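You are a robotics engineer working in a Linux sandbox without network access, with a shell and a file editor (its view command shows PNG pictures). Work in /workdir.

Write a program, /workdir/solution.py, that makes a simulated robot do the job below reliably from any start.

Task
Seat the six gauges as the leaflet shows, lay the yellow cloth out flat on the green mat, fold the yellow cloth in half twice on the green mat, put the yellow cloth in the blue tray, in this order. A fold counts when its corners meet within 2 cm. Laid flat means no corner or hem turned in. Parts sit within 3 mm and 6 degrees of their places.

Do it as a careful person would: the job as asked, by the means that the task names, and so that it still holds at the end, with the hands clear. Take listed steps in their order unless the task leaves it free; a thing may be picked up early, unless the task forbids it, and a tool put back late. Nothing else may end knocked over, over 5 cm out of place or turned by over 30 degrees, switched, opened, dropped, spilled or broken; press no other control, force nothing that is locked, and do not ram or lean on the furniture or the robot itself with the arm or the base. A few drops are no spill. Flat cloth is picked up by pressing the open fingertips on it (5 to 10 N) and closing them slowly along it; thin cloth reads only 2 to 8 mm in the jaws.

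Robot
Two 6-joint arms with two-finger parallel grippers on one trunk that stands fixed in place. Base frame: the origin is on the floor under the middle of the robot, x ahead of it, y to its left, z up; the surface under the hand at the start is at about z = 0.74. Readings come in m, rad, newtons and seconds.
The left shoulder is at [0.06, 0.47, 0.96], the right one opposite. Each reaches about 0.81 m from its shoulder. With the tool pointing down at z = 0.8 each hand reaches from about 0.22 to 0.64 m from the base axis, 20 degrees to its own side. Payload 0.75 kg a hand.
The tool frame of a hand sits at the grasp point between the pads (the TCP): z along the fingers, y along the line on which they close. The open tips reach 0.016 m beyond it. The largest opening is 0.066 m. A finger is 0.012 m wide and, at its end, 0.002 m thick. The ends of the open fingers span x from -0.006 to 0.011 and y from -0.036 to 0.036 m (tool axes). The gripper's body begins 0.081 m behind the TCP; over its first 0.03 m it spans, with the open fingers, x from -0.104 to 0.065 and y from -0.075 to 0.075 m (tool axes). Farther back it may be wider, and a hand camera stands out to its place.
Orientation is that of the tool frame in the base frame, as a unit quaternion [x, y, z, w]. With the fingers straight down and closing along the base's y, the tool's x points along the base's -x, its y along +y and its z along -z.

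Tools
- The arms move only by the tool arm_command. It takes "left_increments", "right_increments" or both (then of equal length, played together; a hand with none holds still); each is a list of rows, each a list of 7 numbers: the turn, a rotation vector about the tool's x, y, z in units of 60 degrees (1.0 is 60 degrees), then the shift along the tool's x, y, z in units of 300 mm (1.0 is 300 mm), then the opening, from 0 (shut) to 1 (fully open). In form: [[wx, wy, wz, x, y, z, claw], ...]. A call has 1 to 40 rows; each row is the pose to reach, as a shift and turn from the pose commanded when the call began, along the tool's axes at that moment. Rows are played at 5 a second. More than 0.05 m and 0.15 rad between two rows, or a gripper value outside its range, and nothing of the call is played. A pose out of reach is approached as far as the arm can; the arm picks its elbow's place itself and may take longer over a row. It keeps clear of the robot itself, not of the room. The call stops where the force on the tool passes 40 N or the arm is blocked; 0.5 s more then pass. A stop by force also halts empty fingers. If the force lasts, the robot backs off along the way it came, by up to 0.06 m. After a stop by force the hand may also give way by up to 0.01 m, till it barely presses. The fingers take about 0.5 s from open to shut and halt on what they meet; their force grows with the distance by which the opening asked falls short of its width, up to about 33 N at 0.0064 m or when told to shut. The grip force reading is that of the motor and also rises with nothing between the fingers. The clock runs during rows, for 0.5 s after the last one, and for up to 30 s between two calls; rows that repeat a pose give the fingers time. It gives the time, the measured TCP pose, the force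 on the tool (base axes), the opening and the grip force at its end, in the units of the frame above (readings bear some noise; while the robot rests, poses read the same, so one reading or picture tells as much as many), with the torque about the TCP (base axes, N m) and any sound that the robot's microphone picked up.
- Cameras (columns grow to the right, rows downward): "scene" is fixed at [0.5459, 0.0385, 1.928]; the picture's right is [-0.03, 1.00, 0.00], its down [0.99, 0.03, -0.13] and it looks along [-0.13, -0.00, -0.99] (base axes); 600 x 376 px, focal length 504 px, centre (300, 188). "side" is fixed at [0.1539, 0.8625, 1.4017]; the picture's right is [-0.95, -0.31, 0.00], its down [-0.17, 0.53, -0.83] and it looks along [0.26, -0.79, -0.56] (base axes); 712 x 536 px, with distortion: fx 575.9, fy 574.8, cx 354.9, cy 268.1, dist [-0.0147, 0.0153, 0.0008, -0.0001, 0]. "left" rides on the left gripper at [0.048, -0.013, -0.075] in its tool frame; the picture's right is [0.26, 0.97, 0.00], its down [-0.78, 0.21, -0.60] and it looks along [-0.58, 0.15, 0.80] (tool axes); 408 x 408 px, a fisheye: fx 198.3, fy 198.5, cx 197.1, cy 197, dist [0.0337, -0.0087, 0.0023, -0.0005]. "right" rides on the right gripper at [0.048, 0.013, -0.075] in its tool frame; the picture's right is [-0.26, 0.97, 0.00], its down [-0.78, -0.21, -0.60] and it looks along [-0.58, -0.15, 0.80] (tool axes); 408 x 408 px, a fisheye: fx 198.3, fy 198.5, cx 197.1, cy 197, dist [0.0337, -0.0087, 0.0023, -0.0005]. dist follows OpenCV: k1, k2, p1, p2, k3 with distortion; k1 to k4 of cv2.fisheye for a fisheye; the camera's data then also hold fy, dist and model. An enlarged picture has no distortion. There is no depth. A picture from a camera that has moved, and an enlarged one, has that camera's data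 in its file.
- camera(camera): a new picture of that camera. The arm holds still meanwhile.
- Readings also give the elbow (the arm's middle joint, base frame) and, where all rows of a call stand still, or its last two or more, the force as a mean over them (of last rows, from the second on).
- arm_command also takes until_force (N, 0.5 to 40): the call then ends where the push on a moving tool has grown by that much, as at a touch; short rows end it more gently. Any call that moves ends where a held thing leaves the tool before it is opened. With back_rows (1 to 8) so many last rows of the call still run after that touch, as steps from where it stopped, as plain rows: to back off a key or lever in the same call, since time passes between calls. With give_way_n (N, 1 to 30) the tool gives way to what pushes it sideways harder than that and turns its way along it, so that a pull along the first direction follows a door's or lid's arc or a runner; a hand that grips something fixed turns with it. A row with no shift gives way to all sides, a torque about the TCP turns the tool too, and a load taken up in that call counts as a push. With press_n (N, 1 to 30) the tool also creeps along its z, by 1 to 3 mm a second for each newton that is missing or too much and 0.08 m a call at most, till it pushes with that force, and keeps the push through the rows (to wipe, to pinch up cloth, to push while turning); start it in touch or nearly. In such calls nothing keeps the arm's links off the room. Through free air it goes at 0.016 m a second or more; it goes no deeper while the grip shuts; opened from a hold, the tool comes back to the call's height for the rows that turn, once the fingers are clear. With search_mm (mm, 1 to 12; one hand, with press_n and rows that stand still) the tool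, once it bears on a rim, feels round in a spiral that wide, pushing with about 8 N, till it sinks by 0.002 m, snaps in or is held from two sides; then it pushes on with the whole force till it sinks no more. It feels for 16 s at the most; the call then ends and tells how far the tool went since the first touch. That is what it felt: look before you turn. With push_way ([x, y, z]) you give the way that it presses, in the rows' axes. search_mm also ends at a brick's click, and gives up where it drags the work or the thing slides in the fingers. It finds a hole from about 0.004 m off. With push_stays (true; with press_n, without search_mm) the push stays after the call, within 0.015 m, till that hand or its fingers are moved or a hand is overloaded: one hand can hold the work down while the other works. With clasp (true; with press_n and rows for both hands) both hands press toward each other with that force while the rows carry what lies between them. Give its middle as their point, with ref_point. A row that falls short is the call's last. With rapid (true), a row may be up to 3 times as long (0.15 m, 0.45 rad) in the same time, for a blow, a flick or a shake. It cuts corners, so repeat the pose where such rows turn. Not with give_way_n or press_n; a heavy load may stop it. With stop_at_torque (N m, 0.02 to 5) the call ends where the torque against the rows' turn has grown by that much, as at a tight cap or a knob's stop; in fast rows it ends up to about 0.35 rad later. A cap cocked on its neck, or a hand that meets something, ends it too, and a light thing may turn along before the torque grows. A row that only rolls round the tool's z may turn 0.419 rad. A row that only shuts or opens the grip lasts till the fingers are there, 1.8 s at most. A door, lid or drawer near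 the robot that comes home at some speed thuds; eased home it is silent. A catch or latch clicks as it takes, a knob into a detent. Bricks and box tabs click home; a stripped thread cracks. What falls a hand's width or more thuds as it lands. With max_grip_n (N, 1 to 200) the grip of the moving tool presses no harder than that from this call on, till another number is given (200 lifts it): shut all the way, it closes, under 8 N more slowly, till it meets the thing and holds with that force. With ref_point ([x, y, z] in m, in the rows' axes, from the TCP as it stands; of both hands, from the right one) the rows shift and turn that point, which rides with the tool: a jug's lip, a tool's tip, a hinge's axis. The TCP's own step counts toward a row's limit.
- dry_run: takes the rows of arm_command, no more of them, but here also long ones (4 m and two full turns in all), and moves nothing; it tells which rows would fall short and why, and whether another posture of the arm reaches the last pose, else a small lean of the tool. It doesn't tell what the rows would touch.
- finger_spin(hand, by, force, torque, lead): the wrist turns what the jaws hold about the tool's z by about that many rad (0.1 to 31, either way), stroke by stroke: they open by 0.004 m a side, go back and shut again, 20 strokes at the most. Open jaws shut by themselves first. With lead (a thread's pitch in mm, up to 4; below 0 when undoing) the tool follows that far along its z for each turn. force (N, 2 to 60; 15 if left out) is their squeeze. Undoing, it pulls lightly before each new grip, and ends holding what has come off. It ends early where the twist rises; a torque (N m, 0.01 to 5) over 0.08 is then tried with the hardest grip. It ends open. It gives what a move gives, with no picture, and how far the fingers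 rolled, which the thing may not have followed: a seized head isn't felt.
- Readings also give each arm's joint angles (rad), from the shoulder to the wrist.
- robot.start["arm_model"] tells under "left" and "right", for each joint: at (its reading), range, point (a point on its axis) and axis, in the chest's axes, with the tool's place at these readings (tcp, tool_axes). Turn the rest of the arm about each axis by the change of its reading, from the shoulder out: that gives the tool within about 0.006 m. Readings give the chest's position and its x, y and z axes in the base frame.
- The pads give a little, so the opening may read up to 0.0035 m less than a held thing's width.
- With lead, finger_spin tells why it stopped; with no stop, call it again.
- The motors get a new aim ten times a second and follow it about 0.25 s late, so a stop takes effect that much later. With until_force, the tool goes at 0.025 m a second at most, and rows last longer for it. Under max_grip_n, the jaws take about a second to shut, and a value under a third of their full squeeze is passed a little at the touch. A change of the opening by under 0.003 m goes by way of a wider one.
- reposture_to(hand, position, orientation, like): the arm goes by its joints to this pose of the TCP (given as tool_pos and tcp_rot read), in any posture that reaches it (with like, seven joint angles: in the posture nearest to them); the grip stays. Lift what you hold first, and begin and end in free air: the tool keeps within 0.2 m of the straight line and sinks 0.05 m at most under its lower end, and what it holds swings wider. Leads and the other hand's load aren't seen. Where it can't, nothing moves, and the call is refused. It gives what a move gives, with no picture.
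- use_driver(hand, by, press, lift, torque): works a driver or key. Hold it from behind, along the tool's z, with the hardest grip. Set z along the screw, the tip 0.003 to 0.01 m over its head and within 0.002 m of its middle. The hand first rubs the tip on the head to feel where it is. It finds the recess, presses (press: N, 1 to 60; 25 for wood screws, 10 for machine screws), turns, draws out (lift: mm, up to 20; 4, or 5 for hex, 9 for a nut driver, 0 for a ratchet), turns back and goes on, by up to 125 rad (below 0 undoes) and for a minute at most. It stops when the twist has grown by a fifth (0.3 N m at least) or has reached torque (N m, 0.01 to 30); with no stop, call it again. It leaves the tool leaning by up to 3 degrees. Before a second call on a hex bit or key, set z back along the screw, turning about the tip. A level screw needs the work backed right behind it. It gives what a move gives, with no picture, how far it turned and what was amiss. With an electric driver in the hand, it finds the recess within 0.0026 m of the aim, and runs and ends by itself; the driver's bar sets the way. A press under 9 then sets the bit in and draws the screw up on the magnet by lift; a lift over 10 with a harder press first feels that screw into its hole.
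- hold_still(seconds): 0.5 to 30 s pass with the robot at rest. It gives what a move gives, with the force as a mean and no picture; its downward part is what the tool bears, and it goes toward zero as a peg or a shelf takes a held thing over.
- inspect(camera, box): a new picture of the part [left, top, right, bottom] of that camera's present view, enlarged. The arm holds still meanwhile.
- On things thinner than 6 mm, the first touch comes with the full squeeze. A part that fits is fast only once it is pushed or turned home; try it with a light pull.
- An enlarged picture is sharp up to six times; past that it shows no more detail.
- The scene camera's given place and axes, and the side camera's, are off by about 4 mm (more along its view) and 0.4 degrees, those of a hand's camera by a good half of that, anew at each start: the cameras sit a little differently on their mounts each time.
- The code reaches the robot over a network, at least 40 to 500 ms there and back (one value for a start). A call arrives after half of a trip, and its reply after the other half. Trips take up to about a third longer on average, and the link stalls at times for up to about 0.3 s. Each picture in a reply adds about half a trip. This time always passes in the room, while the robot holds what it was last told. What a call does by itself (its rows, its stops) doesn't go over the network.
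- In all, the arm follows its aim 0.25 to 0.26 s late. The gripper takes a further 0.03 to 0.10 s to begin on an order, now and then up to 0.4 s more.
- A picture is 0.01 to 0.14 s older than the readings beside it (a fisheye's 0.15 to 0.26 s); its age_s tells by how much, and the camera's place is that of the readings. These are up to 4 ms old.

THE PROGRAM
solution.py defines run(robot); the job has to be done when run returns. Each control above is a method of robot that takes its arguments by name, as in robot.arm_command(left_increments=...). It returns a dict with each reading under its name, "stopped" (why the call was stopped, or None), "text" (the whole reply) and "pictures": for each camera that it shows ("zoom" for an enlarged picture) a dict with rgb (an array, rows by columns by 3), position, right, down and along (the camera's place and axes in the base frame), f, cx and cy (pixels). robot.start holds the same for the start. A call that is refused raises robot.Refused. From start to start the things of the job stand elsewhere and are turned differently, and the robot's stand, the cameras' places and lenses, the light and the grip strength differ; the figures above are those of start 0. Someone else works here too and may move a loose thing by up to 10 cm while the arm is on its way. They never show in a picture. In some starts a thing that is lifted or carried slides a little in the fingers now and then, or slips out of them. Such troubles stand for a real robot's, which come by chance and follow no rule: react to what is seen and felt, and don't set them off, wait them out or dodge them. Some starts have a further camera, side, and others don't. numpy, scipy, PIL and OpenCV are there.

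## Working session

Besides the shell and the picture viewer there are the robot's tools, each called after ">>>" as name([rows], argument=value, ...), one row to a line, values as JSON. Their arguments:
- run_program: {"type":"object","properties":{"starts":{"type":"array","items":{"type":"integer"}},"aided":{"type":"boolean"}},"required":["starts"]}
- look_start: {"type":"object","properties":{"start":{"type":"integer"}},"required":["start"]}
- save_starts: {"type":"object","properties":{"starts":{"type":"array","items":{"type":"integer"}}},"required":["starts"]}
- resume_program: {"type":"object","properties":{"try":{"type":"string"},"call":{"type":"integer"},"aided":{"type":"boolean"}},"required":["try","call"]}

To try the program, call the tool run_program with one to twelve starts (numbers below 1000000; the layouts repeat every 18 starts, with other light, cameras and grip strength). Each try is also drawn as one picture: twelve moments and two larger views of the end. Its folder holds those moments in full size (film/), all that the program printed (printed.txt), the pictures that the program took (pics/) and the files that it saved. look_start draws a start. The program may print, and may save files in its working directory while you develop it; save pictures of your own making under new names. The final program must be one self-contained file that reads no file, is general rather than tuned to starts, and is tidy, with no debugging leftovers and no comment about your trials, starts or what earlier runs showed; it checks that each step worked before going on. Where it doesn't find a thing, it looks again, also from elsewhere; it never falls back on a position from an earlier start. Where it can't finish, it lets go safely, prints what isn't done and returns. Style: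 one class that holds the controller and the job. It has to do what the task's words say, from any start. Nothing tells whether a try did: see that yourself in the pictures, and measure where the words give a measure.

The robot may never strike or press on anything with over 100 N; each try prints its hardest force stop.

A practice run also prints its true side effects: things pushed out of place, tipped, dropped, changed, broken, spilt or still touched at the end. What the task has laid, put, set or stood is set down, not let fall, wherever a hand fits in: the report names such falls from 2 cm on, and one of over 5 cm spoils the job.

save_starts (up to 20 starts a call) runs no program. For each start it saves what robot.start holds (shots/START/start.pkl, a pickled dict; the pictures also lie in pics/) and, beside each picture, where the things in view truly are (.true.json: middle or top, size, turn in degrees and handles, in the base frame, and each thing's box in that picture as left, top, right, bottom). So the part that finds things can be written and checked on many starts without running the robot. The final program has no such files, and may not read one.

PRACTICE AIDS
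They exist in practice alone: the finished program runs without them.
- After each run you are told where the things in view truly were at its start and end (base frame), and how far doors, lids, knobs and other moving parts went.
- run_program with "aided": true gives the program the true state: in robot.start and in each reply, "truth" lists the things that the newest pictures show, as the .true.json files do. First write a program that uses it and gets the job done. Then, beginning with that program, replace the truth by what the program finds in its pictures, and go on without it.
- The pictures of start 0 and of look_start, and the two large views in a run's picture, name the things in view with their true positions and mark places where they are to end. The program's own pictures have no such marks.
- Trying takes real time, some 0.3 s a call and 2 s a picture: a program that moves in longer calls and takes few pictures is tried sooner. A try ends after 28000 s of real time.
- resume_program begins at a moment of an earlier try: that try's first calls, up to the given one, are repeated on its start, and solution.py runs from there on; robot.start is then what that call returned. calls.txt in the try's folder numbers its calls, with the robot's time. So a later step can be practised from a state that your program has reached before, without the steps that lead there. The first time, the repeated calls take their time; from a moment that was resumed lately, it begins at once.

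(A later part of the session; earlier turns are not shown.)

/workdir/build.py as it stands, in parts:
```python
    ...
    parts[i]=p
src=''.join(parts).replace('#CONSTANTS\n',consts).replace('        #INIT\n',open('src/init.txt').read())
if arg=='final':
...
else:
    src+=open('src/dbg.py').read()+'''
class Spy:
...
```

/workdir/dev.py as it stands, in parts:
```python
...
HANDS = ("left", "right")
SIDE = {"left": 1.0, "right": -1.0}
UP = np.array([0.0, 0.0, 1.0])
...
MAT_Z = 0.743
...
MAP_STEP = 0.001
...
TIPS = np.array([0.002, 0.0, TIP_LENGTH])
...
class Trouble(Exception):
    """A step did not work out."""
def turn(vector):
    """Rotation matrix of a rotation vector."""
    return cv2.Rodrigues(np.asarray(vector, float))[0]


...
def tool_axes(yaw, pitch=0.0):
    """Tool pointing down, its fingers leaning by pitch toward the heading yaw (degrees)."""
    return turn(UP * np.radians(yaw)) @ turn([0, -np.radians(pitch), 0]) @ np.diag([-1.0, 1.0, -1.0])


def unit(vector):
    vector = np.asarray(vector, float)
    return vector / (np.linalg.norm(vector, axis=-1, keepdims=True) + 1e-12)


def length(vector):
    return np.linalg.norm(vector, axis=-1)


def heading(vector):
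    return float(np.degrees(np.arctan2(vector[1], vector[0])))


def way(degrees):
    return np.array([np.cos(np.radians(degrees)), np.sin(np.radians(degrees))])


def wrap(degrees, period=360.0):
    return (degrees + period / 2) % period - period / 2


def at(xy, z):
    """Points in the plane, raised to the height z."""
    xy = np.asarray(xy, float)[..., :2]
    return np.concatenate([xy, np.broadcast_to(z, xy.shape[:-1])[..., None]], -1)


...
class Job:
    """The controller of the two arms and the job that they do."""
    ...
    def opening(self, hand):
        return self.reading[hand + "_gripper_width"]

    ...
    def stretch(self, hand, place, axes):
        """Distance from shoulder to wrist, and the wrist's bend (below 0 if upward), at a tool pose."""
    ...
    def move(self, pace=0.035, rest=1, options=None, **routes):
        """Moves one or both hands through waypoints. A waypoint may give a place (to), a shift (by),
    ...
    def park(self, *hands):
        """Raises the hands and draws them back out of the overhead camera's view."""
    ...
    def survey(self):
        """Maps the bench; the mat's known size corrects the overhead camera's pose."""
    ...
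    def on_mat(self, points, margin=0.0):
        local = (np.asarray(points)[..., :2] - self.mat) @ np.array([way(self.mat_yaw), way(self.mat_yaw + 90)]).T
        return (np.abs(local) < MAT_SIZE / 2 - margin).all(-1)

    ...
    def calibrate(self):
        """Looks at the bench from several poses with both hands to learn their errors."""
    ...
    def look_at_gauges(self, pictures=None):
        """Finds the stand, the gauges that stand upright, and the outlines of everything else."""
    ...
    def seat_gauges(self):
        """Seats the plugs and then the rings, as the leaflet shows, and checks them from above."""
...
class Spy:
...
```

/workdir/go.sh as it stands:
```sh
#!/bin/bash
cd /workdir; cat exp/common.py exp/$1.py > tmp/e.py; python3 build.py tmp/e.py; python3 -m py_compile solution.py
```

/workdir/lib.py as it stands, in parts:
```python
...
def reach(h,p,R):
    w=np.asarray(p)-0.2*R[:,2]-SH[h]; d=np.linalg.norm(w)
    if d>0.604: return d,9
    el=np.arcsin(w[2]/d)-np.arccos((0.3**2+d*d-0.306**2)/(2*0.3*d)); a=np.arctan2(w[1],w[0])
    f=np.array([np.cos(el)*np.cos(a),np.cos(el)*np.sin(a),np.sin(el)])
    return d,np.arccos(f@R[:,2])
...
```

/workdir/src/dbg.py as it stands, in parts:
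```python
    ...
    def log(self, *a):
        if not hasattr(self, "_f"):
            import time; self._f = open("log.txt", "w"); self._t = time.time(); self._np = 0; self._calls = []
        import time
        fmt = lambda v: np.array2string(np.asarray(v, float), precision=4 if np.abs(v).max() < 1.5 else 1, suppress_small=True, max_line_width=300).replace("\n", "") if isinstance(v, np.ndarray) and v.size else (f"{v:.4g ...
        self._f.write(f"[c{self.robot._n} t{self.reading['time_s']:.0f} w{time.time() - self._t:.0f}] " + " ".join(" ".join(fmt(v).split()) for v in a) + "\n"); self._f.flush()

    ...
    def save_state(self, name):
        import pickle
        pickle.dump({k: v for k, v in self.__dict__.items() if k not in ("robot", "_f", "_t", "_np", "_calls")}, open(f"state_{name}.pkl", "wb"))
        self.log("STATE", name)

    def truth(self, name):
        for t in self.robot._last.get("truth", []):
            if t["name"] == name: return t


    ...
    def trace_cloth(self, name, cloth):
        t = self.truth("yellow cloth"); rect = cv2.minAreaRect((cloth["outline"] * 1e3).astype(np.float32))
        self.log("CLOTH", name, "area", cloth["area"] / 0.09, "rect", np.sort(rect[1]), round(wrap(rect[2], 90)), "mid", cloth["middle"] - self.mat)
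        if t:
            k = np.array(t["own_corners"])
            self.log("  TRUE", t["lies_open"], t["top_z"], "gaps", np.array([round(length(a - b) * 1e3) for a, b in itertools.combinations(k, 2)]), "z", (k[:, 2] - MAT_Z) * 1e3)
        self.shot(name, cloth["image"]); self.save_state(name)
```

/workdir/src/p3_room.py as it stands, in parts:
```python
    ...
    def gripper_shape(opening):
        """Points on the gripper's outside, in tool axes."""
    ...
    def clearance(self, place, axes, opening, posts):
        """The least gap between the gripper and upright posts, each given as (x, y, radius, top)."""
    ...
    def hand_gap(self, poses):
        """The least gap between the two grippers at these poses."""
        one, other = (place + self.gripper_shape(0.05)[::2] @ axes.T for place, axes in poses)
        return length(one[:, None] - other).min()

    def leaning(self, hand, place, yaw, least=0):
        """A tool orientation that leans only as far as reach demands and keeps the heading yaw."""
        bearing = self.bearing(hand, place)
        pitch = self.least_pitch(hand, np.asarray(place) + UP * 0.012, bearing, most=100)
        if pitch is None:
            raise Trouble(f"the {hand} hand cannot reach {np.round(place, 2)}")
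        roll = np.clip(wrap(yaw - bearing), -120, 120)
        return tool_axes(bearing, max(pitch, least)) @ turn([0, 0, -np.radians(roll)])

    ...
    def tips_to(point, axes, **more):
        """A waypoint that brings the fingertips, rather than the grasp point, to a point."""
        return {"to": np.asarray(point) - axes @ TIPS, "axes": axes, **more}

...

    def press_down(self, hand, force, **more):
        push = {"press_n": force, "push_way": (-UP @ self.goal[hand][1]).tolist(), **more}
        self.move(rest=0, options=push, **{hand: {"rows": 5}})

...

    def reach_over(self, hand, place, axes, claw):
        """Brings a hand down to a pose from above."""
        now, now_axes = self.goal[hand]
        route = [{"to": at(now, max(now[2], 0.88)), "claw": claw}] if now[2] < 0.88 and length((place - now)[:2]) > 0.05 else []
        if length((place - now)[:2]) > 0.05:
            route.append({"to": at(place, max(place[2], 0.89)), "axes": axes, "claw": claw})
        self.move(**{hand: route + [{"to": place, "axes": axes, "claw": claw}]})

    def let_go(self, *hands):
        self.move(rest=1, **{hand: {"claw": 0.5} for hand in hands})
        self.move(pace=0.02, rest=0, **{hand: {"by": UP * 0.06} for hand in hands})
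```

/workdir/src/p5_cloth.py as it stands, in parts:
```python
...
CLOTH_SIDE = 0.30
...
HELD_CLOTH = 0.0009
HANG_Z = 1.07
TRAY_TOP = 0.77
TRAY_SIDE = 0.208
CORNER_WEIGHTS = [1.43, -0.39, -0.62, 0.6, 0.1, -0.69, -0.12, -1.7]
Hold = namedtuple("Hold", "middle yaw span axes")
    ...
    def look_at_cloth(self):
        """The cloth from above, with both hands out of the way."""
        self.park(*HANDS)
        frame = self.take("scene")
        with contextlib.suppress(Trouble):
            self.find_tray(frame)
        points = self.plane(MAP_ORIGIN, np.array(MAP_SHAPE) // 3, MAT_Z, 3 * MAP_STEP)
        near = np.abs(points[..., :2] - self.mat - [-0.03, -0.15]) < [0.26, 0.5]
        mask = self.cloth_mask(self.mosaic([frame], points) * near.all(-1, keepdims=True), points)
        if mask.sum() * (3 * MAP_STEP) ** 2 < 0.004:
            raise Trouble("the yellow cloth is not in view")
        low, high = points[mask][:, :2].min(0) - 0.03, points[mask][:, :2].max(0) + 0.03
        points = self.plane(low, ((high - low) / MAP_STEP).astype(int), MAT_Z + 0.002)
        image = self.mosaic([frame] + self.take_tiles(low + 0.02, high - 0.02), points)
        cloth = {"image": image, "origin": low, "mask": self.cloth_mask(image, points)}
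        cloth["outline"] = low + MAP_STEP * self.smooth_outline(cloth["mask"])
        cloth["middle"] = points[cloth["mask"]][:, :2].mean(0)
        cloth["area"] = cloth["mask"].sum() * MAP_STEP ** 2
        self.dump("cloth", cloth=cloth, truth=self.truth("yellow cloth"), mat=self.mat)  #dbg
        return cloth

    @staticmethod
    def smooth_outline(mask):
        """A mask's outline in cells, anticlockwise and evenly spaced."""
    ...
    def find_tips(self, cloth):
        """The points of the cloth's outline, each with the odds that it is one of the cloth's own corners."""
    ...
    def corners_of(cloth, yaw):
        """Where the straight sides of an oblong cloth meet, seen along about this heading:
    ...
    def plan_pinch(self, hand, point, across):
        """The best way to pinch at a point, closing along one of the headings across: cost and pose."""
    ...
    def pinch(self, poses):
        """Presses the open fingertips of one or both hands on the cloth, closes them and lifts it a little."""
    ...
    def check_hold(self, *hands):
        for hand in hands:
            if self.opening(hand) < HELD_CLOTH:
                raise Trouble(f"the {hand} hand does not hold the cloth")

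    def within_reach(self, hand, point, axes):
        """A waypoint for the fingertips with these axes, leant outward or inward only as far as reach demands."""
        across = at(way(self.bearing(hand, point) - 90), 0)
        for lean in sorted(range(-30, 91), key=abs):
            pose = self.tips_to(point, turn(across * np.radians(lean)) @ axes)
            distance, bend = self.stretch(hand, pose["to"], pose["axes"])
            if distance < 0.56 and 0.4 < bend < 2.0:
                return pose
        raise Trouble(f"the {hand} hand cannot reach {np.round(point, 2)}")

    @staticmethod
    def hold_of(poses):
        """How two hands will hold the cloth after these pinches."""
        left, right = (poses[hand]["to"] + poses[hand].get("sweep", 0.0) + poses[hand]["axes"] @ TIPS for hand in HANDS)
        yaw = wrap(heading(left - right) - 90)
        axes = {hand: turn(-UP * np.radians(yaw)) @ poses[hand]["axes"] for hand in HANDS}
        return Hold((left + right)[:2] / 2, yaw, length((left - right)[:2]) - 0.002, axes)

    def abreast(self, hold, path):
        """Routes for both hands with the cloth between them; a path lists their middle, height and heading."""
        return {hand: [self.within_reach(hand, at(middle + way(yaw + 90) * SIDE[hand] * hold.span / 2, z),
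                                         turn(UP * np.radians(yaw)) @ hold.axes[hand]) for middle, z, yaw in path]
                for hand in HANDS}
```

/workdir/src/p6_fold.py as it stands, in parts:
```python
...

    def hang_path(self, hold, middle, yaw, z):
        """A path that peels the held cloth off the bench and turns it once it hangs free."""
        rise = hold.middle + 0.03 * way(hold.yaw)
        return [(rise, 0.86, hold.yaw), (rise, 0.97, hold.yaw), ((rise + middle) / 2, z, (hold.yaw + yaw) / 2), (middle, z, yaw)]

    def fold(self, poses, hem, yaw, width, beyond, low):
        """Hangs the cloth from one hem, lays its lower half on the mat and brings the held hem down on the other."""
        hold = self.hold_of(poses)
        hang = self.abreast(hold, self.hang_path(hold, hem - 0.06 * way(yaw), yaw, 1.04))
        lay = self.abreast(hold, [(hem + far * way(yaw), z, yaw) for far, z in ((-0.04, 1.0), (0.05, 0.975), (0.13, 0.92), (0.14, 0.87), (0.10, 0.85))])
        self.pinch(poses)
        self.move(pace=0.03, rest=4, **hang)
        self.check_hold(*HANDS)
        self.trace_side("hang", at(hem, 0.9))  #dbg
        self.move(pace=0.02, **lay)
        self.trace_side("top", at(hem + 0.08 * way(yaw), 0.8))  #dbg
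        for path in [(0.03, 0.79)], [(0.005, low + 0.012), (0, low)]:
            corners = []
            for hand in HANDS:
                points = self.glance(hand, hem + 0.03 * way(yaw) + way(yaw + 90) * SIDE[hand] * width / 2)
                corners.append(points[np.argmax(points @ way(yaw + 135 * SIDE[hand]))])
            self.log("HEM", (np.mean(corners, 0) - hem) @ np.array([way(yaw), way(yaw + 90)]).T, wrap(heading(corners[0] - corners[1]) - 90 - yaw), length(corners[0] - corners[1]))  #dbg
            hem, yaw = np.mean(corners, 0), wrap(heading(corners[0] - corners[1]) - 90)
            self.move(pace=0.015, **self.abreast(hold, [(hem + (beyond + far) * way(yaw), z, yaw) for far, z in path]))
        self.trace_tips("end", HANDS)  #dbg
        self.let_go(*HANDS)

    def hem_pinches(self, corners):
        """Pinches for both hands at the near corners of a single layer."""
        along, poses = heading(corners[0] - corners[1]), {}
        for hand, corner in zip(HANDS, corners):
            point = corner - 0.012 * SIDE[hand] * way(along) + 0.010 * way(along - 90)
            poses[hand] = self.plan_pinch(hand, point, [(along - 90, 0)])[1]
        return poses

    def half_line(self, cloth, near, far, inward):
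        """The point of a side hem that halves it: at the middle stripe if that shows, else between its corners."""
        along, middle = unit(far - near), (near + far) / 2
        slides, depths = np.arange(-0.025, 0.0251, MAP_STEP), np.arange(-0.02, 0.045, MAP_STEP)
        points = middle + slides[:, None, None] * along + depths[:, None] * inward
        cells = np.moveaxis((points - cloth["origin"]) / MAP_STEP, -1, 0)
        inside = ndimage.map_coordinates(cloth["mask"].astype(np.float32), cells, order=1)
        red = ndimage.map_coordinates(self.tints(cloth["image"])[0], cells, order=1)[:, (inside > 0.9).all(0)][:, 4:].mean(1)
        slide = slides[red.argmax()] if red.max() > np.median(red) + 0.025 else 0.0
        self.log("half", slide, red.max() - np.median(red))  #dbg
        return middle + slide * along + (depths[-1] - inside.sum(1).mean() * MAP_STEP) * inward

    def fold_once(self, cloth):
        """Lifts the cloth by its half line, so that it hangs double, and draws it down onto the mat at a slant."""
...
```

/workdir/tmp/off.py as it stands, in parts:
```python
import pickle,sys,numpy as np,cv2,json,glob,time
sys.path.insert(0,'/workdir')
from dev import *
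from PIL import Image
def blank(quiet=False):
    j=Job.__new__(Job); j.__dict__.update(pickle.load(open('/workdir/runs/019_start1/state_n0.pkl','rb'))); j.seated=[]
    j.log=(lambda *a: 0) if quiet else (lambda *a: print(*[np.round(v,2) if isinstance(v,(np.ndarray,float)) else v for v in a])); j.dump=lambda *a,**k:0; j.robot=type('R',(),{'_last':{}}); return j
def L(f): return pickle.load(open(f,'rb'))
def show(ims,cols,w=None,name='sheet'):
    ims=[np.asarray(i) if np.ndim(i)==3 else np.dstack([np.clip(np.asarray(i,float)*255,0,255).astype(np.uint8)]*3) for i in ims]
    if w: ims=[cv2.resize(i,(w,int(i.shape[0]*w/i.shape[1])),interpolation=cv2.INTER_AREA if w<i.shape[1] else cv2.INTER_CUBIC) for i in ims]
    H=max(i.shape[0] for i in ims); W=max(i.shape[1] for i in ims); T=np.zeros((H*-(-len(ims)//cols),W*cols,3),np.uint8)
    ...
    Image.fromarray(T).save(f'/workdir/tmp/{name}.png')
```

```bash
cd /workdir && python3 - <<'E'
s=open('src/p5_cloth.py').read()
s=s.replace("[1.43, -0.39, -0.62, 0.6, 0.1, -0.69, -0.12, -1.7]","[1.23, -0.45, -0.52, 0.09, -0.1, -0.94, -0.73, -0.28]")
s=s.replace('''near = np.abs(points[..., :2] - self.mat - [-0.03, -0.15]) < [0.26, 0.5]''','''near = np.abs(points[..., :2] - self.mat - [-0.02, -0.15]) < [0.235, 0.5]''')
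i=s.index('    def within_reach')
s=s[:i]+'''    def within_reach(self, hand, point, axes):
        """A waypoint for the fingertips with these axes, leant outward or inward only as far as reach demands."""
        across = at(way(self.bearing(hand, point) - 90), 0)
        for lean in sorted(range(-30, 91), key=abs):
            pose = self.tips_to(point, turn(across * np.radians(lean)) @ axes)
            distance, bend = self.stretch(hand, pose["to"], pose["axes"])
            if distance < 0.565 and 0.38 < bend < 2.0:
                if point[2] > 0.86 or (self.clearance(pose["to"], pose["axes"], 0.03, self.around) > 0.005 and (
                        pose["to"] + self.gripper_shape(0.0) @ pose["axes"].T)[:, 2].min() > min(0.755, point[2] - 0.01)):
                    return pose
                break
        raise Trouble(f"the {hand} hand cannot reach {np.round(point, 2)}")

    @staticmethod
    def hold_of(poses, splay=14):
        """How two hands will hold the cloth after these pinches, with their wrists splayed apart."""
        left, right = (poses[hand]["to"] + poses[hand].get("sweep", 0.0) + poses[hand]["axes"] @ TIPS for hand in HANDS)
        yaw = wrap(heading(left - right) - 90)
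        rolls = {hand: np.clip(wrap(heading(poses[hand]["axes"][:, 1]) - 90 - yaw + 45 * SIDE[hand]), -85, 85) - 45 * SIDE[hand]
                 for hand in HANDS}
        axes = {hand: turn([-np.radians(splay) * SIDE[hand], 0, 0]) @ tool_axes(rolls[hand]) for hand in HANDS}
        return Hold((left + right)[:2] / 2, yaw, length((left - right)[:2]) - 0.002, axes)

    def abreast(self, hold, path):
        """Routes for both hands with the cloth between them; a path lists their middle, height and heading."""
        routes = {hand: [self.within_reach(hand, at(middle + way(yaw + 90) * SIDE[hand] * hold.span / 2, z),
                                           turn(UP * np.radians(yaw)) @ hold.axes[hand]) for middle, z, yaw in path]
                  for hand in HANDS}
        if min(self.hand_gap([(pose["to"], pose["axes"]) for pose in pair]) for pair in zip(*routes.values())) < 0.022:
            raise Trouble("the hands would come too close")
        return routes

    @staticmethod
    def hang_path(hold, middle, yaw, z):
        """A path that peels the held cloth off the bench and turns it as it comes free."""
        return [(hold.middle + part * (middle - hold.middle), height, hold.yaw + turned * (yaw - hold.yaw))
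                for part, height, turned in ((0.05, 0.87, 0.1), (0.2, 0.97, 0.35), (0.55, z, 0.75), (1, z, 1))]

    @staticmethod
    def drag_path(start, end, yaw, drop, low):
        """A path that lays cloth hanging down by drop so that its lowest hem always trails."""
        travel = length(end - start)
        return [(start + unit(end - start) * (ahead * drop + dragged * (travel - drop)), max(low, MAT_Z + height * drop), yaw)
                for ahead, height, dragged in DRAG_CURVE]

    @staticmethod
    def first_feasible(plan, choices):
        """The plan for the first of these choices with which it is within reach."""
        for choice in choices:
            with contextlib.suppress(Trouble):
                return plan(choice)
        raise Trouble("the cloth cannot be laid within reach")

    def let_go(self, *hands):
        """Opens the hands and lifts them off; shutting them then tells whether cloth has come along."""
        for claw in (0.55, 1.0, 1.0):
            self.move(rest=1, **{hand: {"claw": claw} for hand in hands})
            self.move(pace=0.02, rest=0, **{hand: [{"by": UP * 0.07}, {"claw": 0}] for hand in hands})
            hands = [hand for hand in hands if self.opening(hand) > HELD_CLOTH]
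            if not hands:
                return
            self.log("HOOKED", hands)  #dbg
            self.move(pace=0.02, **{hand: {"by": -UP * 0.065} for hand in hands})

    def trail(self, hand):
        """Lets the cloth hang from one hand, then draws it out across the mat toward that hand's side."""
        side, route, now = SIDE[hand], [], self.tips(hand)
        roll = np.clip(wrap(heading(self.goal[hand][1][:, 1]) - 90 - self.bearing(hand, now)), -70, 70)
        path = [at(now, max(now[2], 0.95)), at(now, 1.17)] + [
            at(self.mat + [-0.06, y * side], z) for y, z in ((-0.14, 1.17), (-0.13, 1.08), (-0.03, 0.94), (0.08, 0.81), (0.15 - 0.02 * side, 0.765))]
        for point in path:
            bearing = self.bearing(hand, point)
            route.append(self.first_feasible(lambda back: self.within_reach(hand, point - at(back * way(bearing), 0), tool_axes(bearing + roll)),
                                             np.arange(0, 0.3, 0.01)))
        self.move(rest=3, **{hand: route[:3]})
        self.move(pace=0.03, **{hand: route[3:]})
        self.let_go(hand)

    def recover_cloth(self):
        """After trouble, lays whatever the hands still hold on the bench, and frees them."""
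        holding = [hand for hand in HANDS if self.claw[hand] == 0 and self.opening(hand) > HELD_CLOTH]
        if not holding or max(self.tips(hand)[2] for hand in holding) < 0.8:
            self.let_go(*[hand for hand in HANDS if self.tips(hand)[2] < 0.8] or HANDS)
            return
        other = HANDS[holding[-1] == "left"]
        self.move(**{other: {"claw": 1.0}})
        self.move(**{other: {"by": at(-0.05 * way(self.bearing(other, self.tips(other))), 0.04)}})
        self.park(other)
        self.trail(holding[-1])

    # ---------------------------------------------------------------- laying the cloth flat

    def find_grips(self, cloth):
        """Places on the cloth's outline to take hold of: its points, and its straight stretches."""
        tips, outline = self.find_tips(cloth), cloth["outline"]
        grips = list(tips)
        for index in range(0, len(outline) - 10, 25):
            ahead, behind = outline[(index + 15) % len(outline)] - outline[index], outline[index] - outline[index - 15]
            if abs(wrap(heading(ahead) - heading(behind))) < 30 and all(abs(wrap(index - tip["index"], len(outline))) > 20 for tip in tips):
                grips.append({"at": outline[index], "index": index, "inward": heading(ahead + behind) + 90, "sharp": False, "odds": 0.0})
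        for grip in grips:
            grip["worth"] = grip["odds"] + 0.2 * grip["sharp"] - 0.5 * sum(length(grip["at"] - place) < 0.02 for place in self.tried)
        return grips

    def plan_grip(self, hand, grip, toward):
        """The pinch for a grip; at a point of the outline it closes across the hem that runs toward a place."""
        if not grip["sharp"]:
            return self.plan_pinch(hand, grip["at"] + 0.01 * way(grip["inward"]), [(grip["inward"], 0)])
        hem, across = sorted(grip["inward"] + np.array([45, -45]), key=lambda yaw: abs(wrap(yaw - heading(toward - grip["at"]))))
        return self.plan_pinch(hand, grip["at"] + 0.013 * way(hem) + 0.01 * way(across), [(across, 0), (grip["inward"], 10), (hem, 15)])

    def plan_spread(self, hold, span, outward):
        """Paths to hang the cloth from both hands and to lay it on the mat, moving outward or toward the robot."""
        def plan(far):
            far, near = (np.array([self.mat[0] + x, np.clip(0, self.mat[1] - 0.03, self.mat[1])])
                         for x in (far, max(-0.205, far - 0.33) if outward else -0.165))
            start, end = (near, far) if outward else (far, near)
            paths = self.hang_path(hold, start, 0, HANG_Z), self.drag_path(start, end, 0, 0.29 if outward else 0.275, 0.752)
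            self.abreast(hold._replace(span=span), paths[0][-1:] + paths[1])
            self.abreast(hold, paths[0])
            return paths

        return self.first_feasible(plan, np.arange(0.16, 0.06, -0.015))

    def choose_pair(self, cloth, grips):
        """The best two grips for opening the cloth further with both hands: their pinches, or None."""
        pairs = []
        for left, right in itertools.permutations(grips, 2):
            span, yaw = length(left["at"] - right["at"]), wrap(heading(left["at"] - right["at"]) - 90)
            if 0.14 < span < 0.325 and abs(yaw) < 100 and max(left["odds"], right["odds"]) > 0:
                detour = abs(wrap(left["index"] - right["index"], len(cloth["outline"]))) * MAP_STEP / span - 1
                worth = left["worth"] + right["worth"] + max(left["odds"], right["odds"]) / 2 + 2 * min(1.0, span / CLOTH_SIDE)
                pairs.append((worth - min(1.5, 8 * detour) - abs(yaw) / 300 - left["at"][0] - right["at"][0], left, right))
        best = -np.inf, None, None
        for worth, left, right in sorted(pairs, key=lambda pair: -pair[0])[:40]:
            if worth < best[0]:
                break
            (cost, pose), (other_cost, other) = self.plan_grip("left", left, right["at"]), self.plan_grip("right", right, left["at"])
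            worth -= (cost + other_cost) / 150
            if worth > best[0] and self.hand_gap([(one["to"], one["axes"]) for one in (pose, other)]) > 0.025:
                with contextlib.suppress(Trouble):
                    self.plan_spread(self.hold_of({"left": pose, "right": other}), WIDEST_HOLD, True)
                    best = worth, {"left": pose, "right": other}, (left, right)
        return best[1:]

    def tauten(self, hold, place):
        """Parts the hands until the cloth between them is about taut. Returns the new hold."""
        def span():
            left, right = (place + axes @ TIPS for place, axes in map(self.pose, HANDS))
            return length(left - right)

        spans = [span()]
        while hold.span < WIDEST_HOLD - 0.005:
            hold = hold._replace(span=min(WIDEST_HOLD, hold.span + 0.011))
            self.move(**self.abreast(hold, [place]))
            spans.append(span())
            if len(spans) > 2 and spans[-1] - spans[-2] < 0.006 and hold.span - spans[-1] > 0.01:
                self.log("TAUT", hold.span, np.array(spans[-4:]))  #dbg
                return hold._replace(span=spans[-1] - 0.004)
        self.log("WIDE", hold.span, np.array(spans[-4:]))  #dbg
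        return hold

    def spread(self, poses, outward):
        """Hangs the cloth from two pinches and lays it out on the mat."""
        hold = self.hold_of(poses)
        hang, lay = self.plan_spread(hold, max(hold.span, WIDEST_HOLD), outward)
        self.log("SPREAD", outward, "span", hold.span, "yaw", hold.yaw, "from", hang[-1][0][0] - self.mat[0], "to", lay[-1][0][0] - self.mat[0])  #dbg
        self.pinch(poses)
        self.move(pace=0.03, rest=4, **self.abreast(hold, hang))
        self.check_hold(*HANDS)
        hold = self.tauten(hold, hang[-1])
        self.check_hold(*HANDS)
        self.move(pace=0.022, **self.abreast(hold, lay))
        self.let_go(*HANDS)

    def fetch(self, cloth, grips):
        """Draws the cloth out across the mat with one hand."""
        plans = [(*self.plan_grip(hand, grip, cloth["middle"]), hand, grip) for grip in grips for hand in HANDS
                 if abs(grip["at"][1] - 0.47 * SIDE[hand]) < 0.65]
        plans = [plan for plan in plans if plan[1]]
        if not plans:
            raise Trouble("the yellow cloth is out of reach")
        _, pose, hand, grip = min(plans, key=lambda plan: plan[0] / 150 - plan[3]["worth"])
        self.log("FETCH", hand, grip["odds"])  #dbg
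        self.tried.append(grip["at"])
        self.pinch({hand: pose})
        self.tried.clear()
        self.trail(hand)

    def measure(self, cloth, yaw):
        """An oblong cloth's corners, its sides (near, right, far, left), and how far its outline falls short
        of each corner."""
        corners = self.corners_of(cloth, yaw)
        short = length(cloth["outline"][:, None] - corners).min(0)
        return corners, length(np.roll(corners, -1, 0) - corners), short

    def lies_flat(self, cloth):
        """Whether the cloth lies on the mat at its full size, with no corner or hem turned in."""
        corners, sides, short = self.measure(cloth, 0)
        self.log("FLAT?", cloth["area"] / 0.09, sides * 1e3, short * 1e3)  #dbg
        return (cloth["area"] > 0.945 * CLOTH_SIDE ** 2 and np.abs(sides - CLOTH_SIDE).max() < 0.016 and short.max() < 0.012
                and self.on_mat(corners, -0.003).all() and abs(wrap(heading(corners[0] - corners[1]) - 90)) < 20)

    def lay_flat(self):
        """Opens the cloth move by move. Laying it outward leaves two free corners nearest to the robot;
        laying it back by those leaves it flat. Returns the view of it."""
        outward = True
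        for _ in range(30):
            try:
                cloth = self.look_at_cloth()
                self.trace_cloth(f"n{self.robot._n}", cloth)  #dbg
                if self.lies_flat(cloth):
                    return cloth
                grips = self.find_grips(cloth)
                poses, pair = self.choose_pair(cloth, grips)
                if poses is None:
                    outward = True
                    self.fetch(cloth, grips)
                    continue
                hold = self.hold_of(poses)
                outward = not (outward and hold.span > 0.245 and abs(hold.yaw) < 30 and min(grip["odds"] for grip in pair) > 0.4)
                self.log("PAIR", *[grip["odds"] for grip in pair]); self.trace_pair(pair)  #dbg
                self.tried += [grip["at"] for grip in pair]
                self.spread(poses, outward)
                self.tried.clear()
            except Trouble as trouble:
                print("Trying again:", trouble)
                self.log("TROUBLE", trouble)  #dbg
                outward = True
                self.recover_cloth()
        raise Trouble("the cloth could not be laid flat")

'''
s=s.replace('HANG_Z = 1.07\n','''HANG_Z = 1.07
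WIDEST_HOLD = 0.26
DRAG_CURVE = ((0.04, 1, 0), (0.3, 0.88, 0.1), (0.55, 0.72, 0.25), (0.76, 0.48, 0.45), (0.9, 0.24, 0.65), (0.98, 0.08, 0.85), (1, 0, 1))
''')
open('src/p5_cloth.py','w').write(s)
s=open('src/p3_room.py').read()
i=s.index('    def leaning'); k=s.index('    @staticmethod\n    def tips_to'); s=s[:i]+s[k:]
i=s.index('    def press_down'); k=s.index('    def reach_over'); s=s[:i]+s[k:]
s=s[:s.index('    def let_go')]
open('src/p3_room.py','w').write(s)
s=open('src/p6_fold.py').read()
i=s.index('    def hang_path'); k=s.index('    def fold(self'); s=s[:i]+s[k:]
i=s.index('    def hem_pinches'); k=s.index('    def half_line'); s=s[:i]+s[k:]
s=s.replace("hold = self.hold_of(poses)\n        hang = self.abreast(hold, self.hang_path","hold = self.hold_of(poses, 36)\n        hang = self.abreast(hold, self.hang_path")
open('src/p6_fold.py','w').write(s)
open('src/init.txt','a').write("        self.tried = []\n")
open('src/dbg.py','a').write('''
    def trace_pair(self, pair):
        t = self.truth("yellow cloth")
        if t: self.log("  true corner dist", *[round(length(np.array(t["own_corners"])[:, :2] - g["at"]).min() * 1e3) for g in pair])
''')
E
grep -n "press_down\|lift_off\|leaning\|let_go" src/p[1-4]*.py
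cat > exp/e24.py <<'E'
def run(robot):
    j=Job(Spy(robot)); j.log('go'); j.survey(); j.calibrate()
    try: j.seat_gauges()
    except Trouble as e: j.log('GAUGES FAILED',e); j.look_at_gauges()
    j.log('GAUGES DONE',len(j.seated)); j.save_state('seated')
    cloth=j.lay_flat(); j.log('IS FLAT'); j.save_state('flat')
    j.fold_once(cloth)
    j.trace_cloth('half',j.look_at_cloth())
E
./go.sh e24; cat > tmp/t1.py <<'E'
import sys; sys.path.insert(0,'/workdir/tmp')
from off import *
for f in sorted(glob.glob('/workdir/runs/029_start*/d_*_cloth.pkl'))[::4]:
    D=L(f); j=Job.__new__(Job); j.__dict__.update(L(os.path.dirname(f)+'/state_n1.pkl') if (os:=__import__('os')) else 0); j.tried=[]; j.log=lambda *a:0
    t=time.time(); c=D['cloth']; g=j.find_grips(c); P,pair=j.choose_pair(c,g)
    out=[f[-30:],round(c['area']/.09,2),j.lies_flat(c)]
    if P:
        h=j.hold_of(P); out+=[round(h.span,3),round(h.yaw),[round(x['odds'],2) for x in pair]]
        for o in (True,False):
            try: a,b=j.plan_spread(h,max(h.span,.26),o); out.append(np.round([a[-1][0][0]-j.mat[0],b[-1][0][0]-j.mat[0]],3).tolist())
            except Trouble as e: out.append('no')
    print(*out,round(time.time()-t,1))
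E
python3 tmp/t1.py
```

```text
ns/029_start0/d_0022_cloth.pkl 0.17 False 3.9
ns/029_start0/d_0094_cloth.pkl 0.96 False 0.256 -5 [np.float64(0.64), np.float64(0.93)] [-0.17, 0.16] [0.16, -0.165] 1.1
ns/029_start0/d_0202_cloth.pkl 0.23 False 0.168 -69 [np.float64(0.51), np.float64(0.23)] [-0.17, 0.16] [0.16, -0.165] 12.2
ns/029_start1/d_0059_cloth.pkl 0.85 False 0.268 -1 [np.float64(0.9), np.float64(0.9)] [-0.185, 0.145] [0.16, -0.165] 0.6
ns/029_start1/d_0179_cloth.pkl 0.82 False 0.255 -2 [np.float64(0.86), np.float64(0.89)] [-0.17, 0.16] [0.16, -0.165] 0.3
s/029_start11/d_0023_cloth.pkl 0.12 False 0.3
s/029_start11/d_0124_cloth.pkl 0.95 False 0.261 0 [np.float64(0.5), np.float64(0.82)] [-0.2, 0.13] [0.16, -0.165] 0.6
s/029_start11/d_0230_cloth.pkl 0.26 False 0.225 -9 [np.float64(0.56), np.float64(0.83)] [-0.185, 0.145] [0.16, -0.165] 1.2
s/029_start12/d_0067_cloth.pkl 0.61 False 0.201 16 [np.float64(0.88), np.float64(0.69)] [-0.17, 0.16] [0.16, -0.165] 0.8
s/029_start12/d_0167_cloth.pkl 0.48 False 0.184 -37 [np.float64(0.84), np.float64(0.7)] [-0.185, 0.145] [0.16, -0.165] 0.6
ns/029_start2/d_0023_cloth.pkl 0.2 False 6.6
ns/029_start3/d_0035_cloth.pkl 0.31 False 0.25 6 [0.0, np.float64(0.39)] [-0.205, 0.115] [0.13, -0.165] 0.9
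ns/029_start4/d_0062_cloth.pkl 0.14 False 0.142 -22 [0.0, np.float64(0.48)] [-0.205, 0.07] [0.085, -0.165] 0.9
ns/029_start4/d_0130_cloth.pkl 0.14 False 0.2
ns/029_start5/d_0021_cloth.pkl 0.16 False 1.3
ns/029_start5/d_0123_cloth.pkl 0.85 False 0.26 11 [np.float64(0.91), np.float64(0.47)] [-0.17, 0.16] [0.16, -0.165] 0.3
ns/029_start5/d_0229_cloth.pkl 0.92 False 0.24 5 [np.float64(0.72), np.float64(0.88)] [-0.17, 0.16] [0.16, -0.165] 0.3
ns/029_start7/d_0060_cloth.pkl 0.49 False 0.256 -44 [np.float64(0.77), np.float64(0.48)] [-0.205, 0.085] [0.145, -0.165] 0.6
ns/029_start7/d_0153_cloth.pkl 0.3 False 0.236 -19 [np.float64(0.2), np.float64(0.46)] [-0.205, 0.085] [0.13, -0.165] 0.6
ns/029_start8/d_0023_cloth.pkl 0.18 False 1.6
ns/029_start8/d_0086_cloth.pkl 0.15 False 0.165 -13 [np.float64(0.76), np.float64(0.39)] [-0.185, 0.145] [0.145, -0.165] 0.4
ns/029_start8/d_0154_cloth.pkl 0.15 False 0.165 -13 [np.float64(0.77), np.float64(0.32)] [-0.185, 0.145] [0.145, -0.165] 0.4
```

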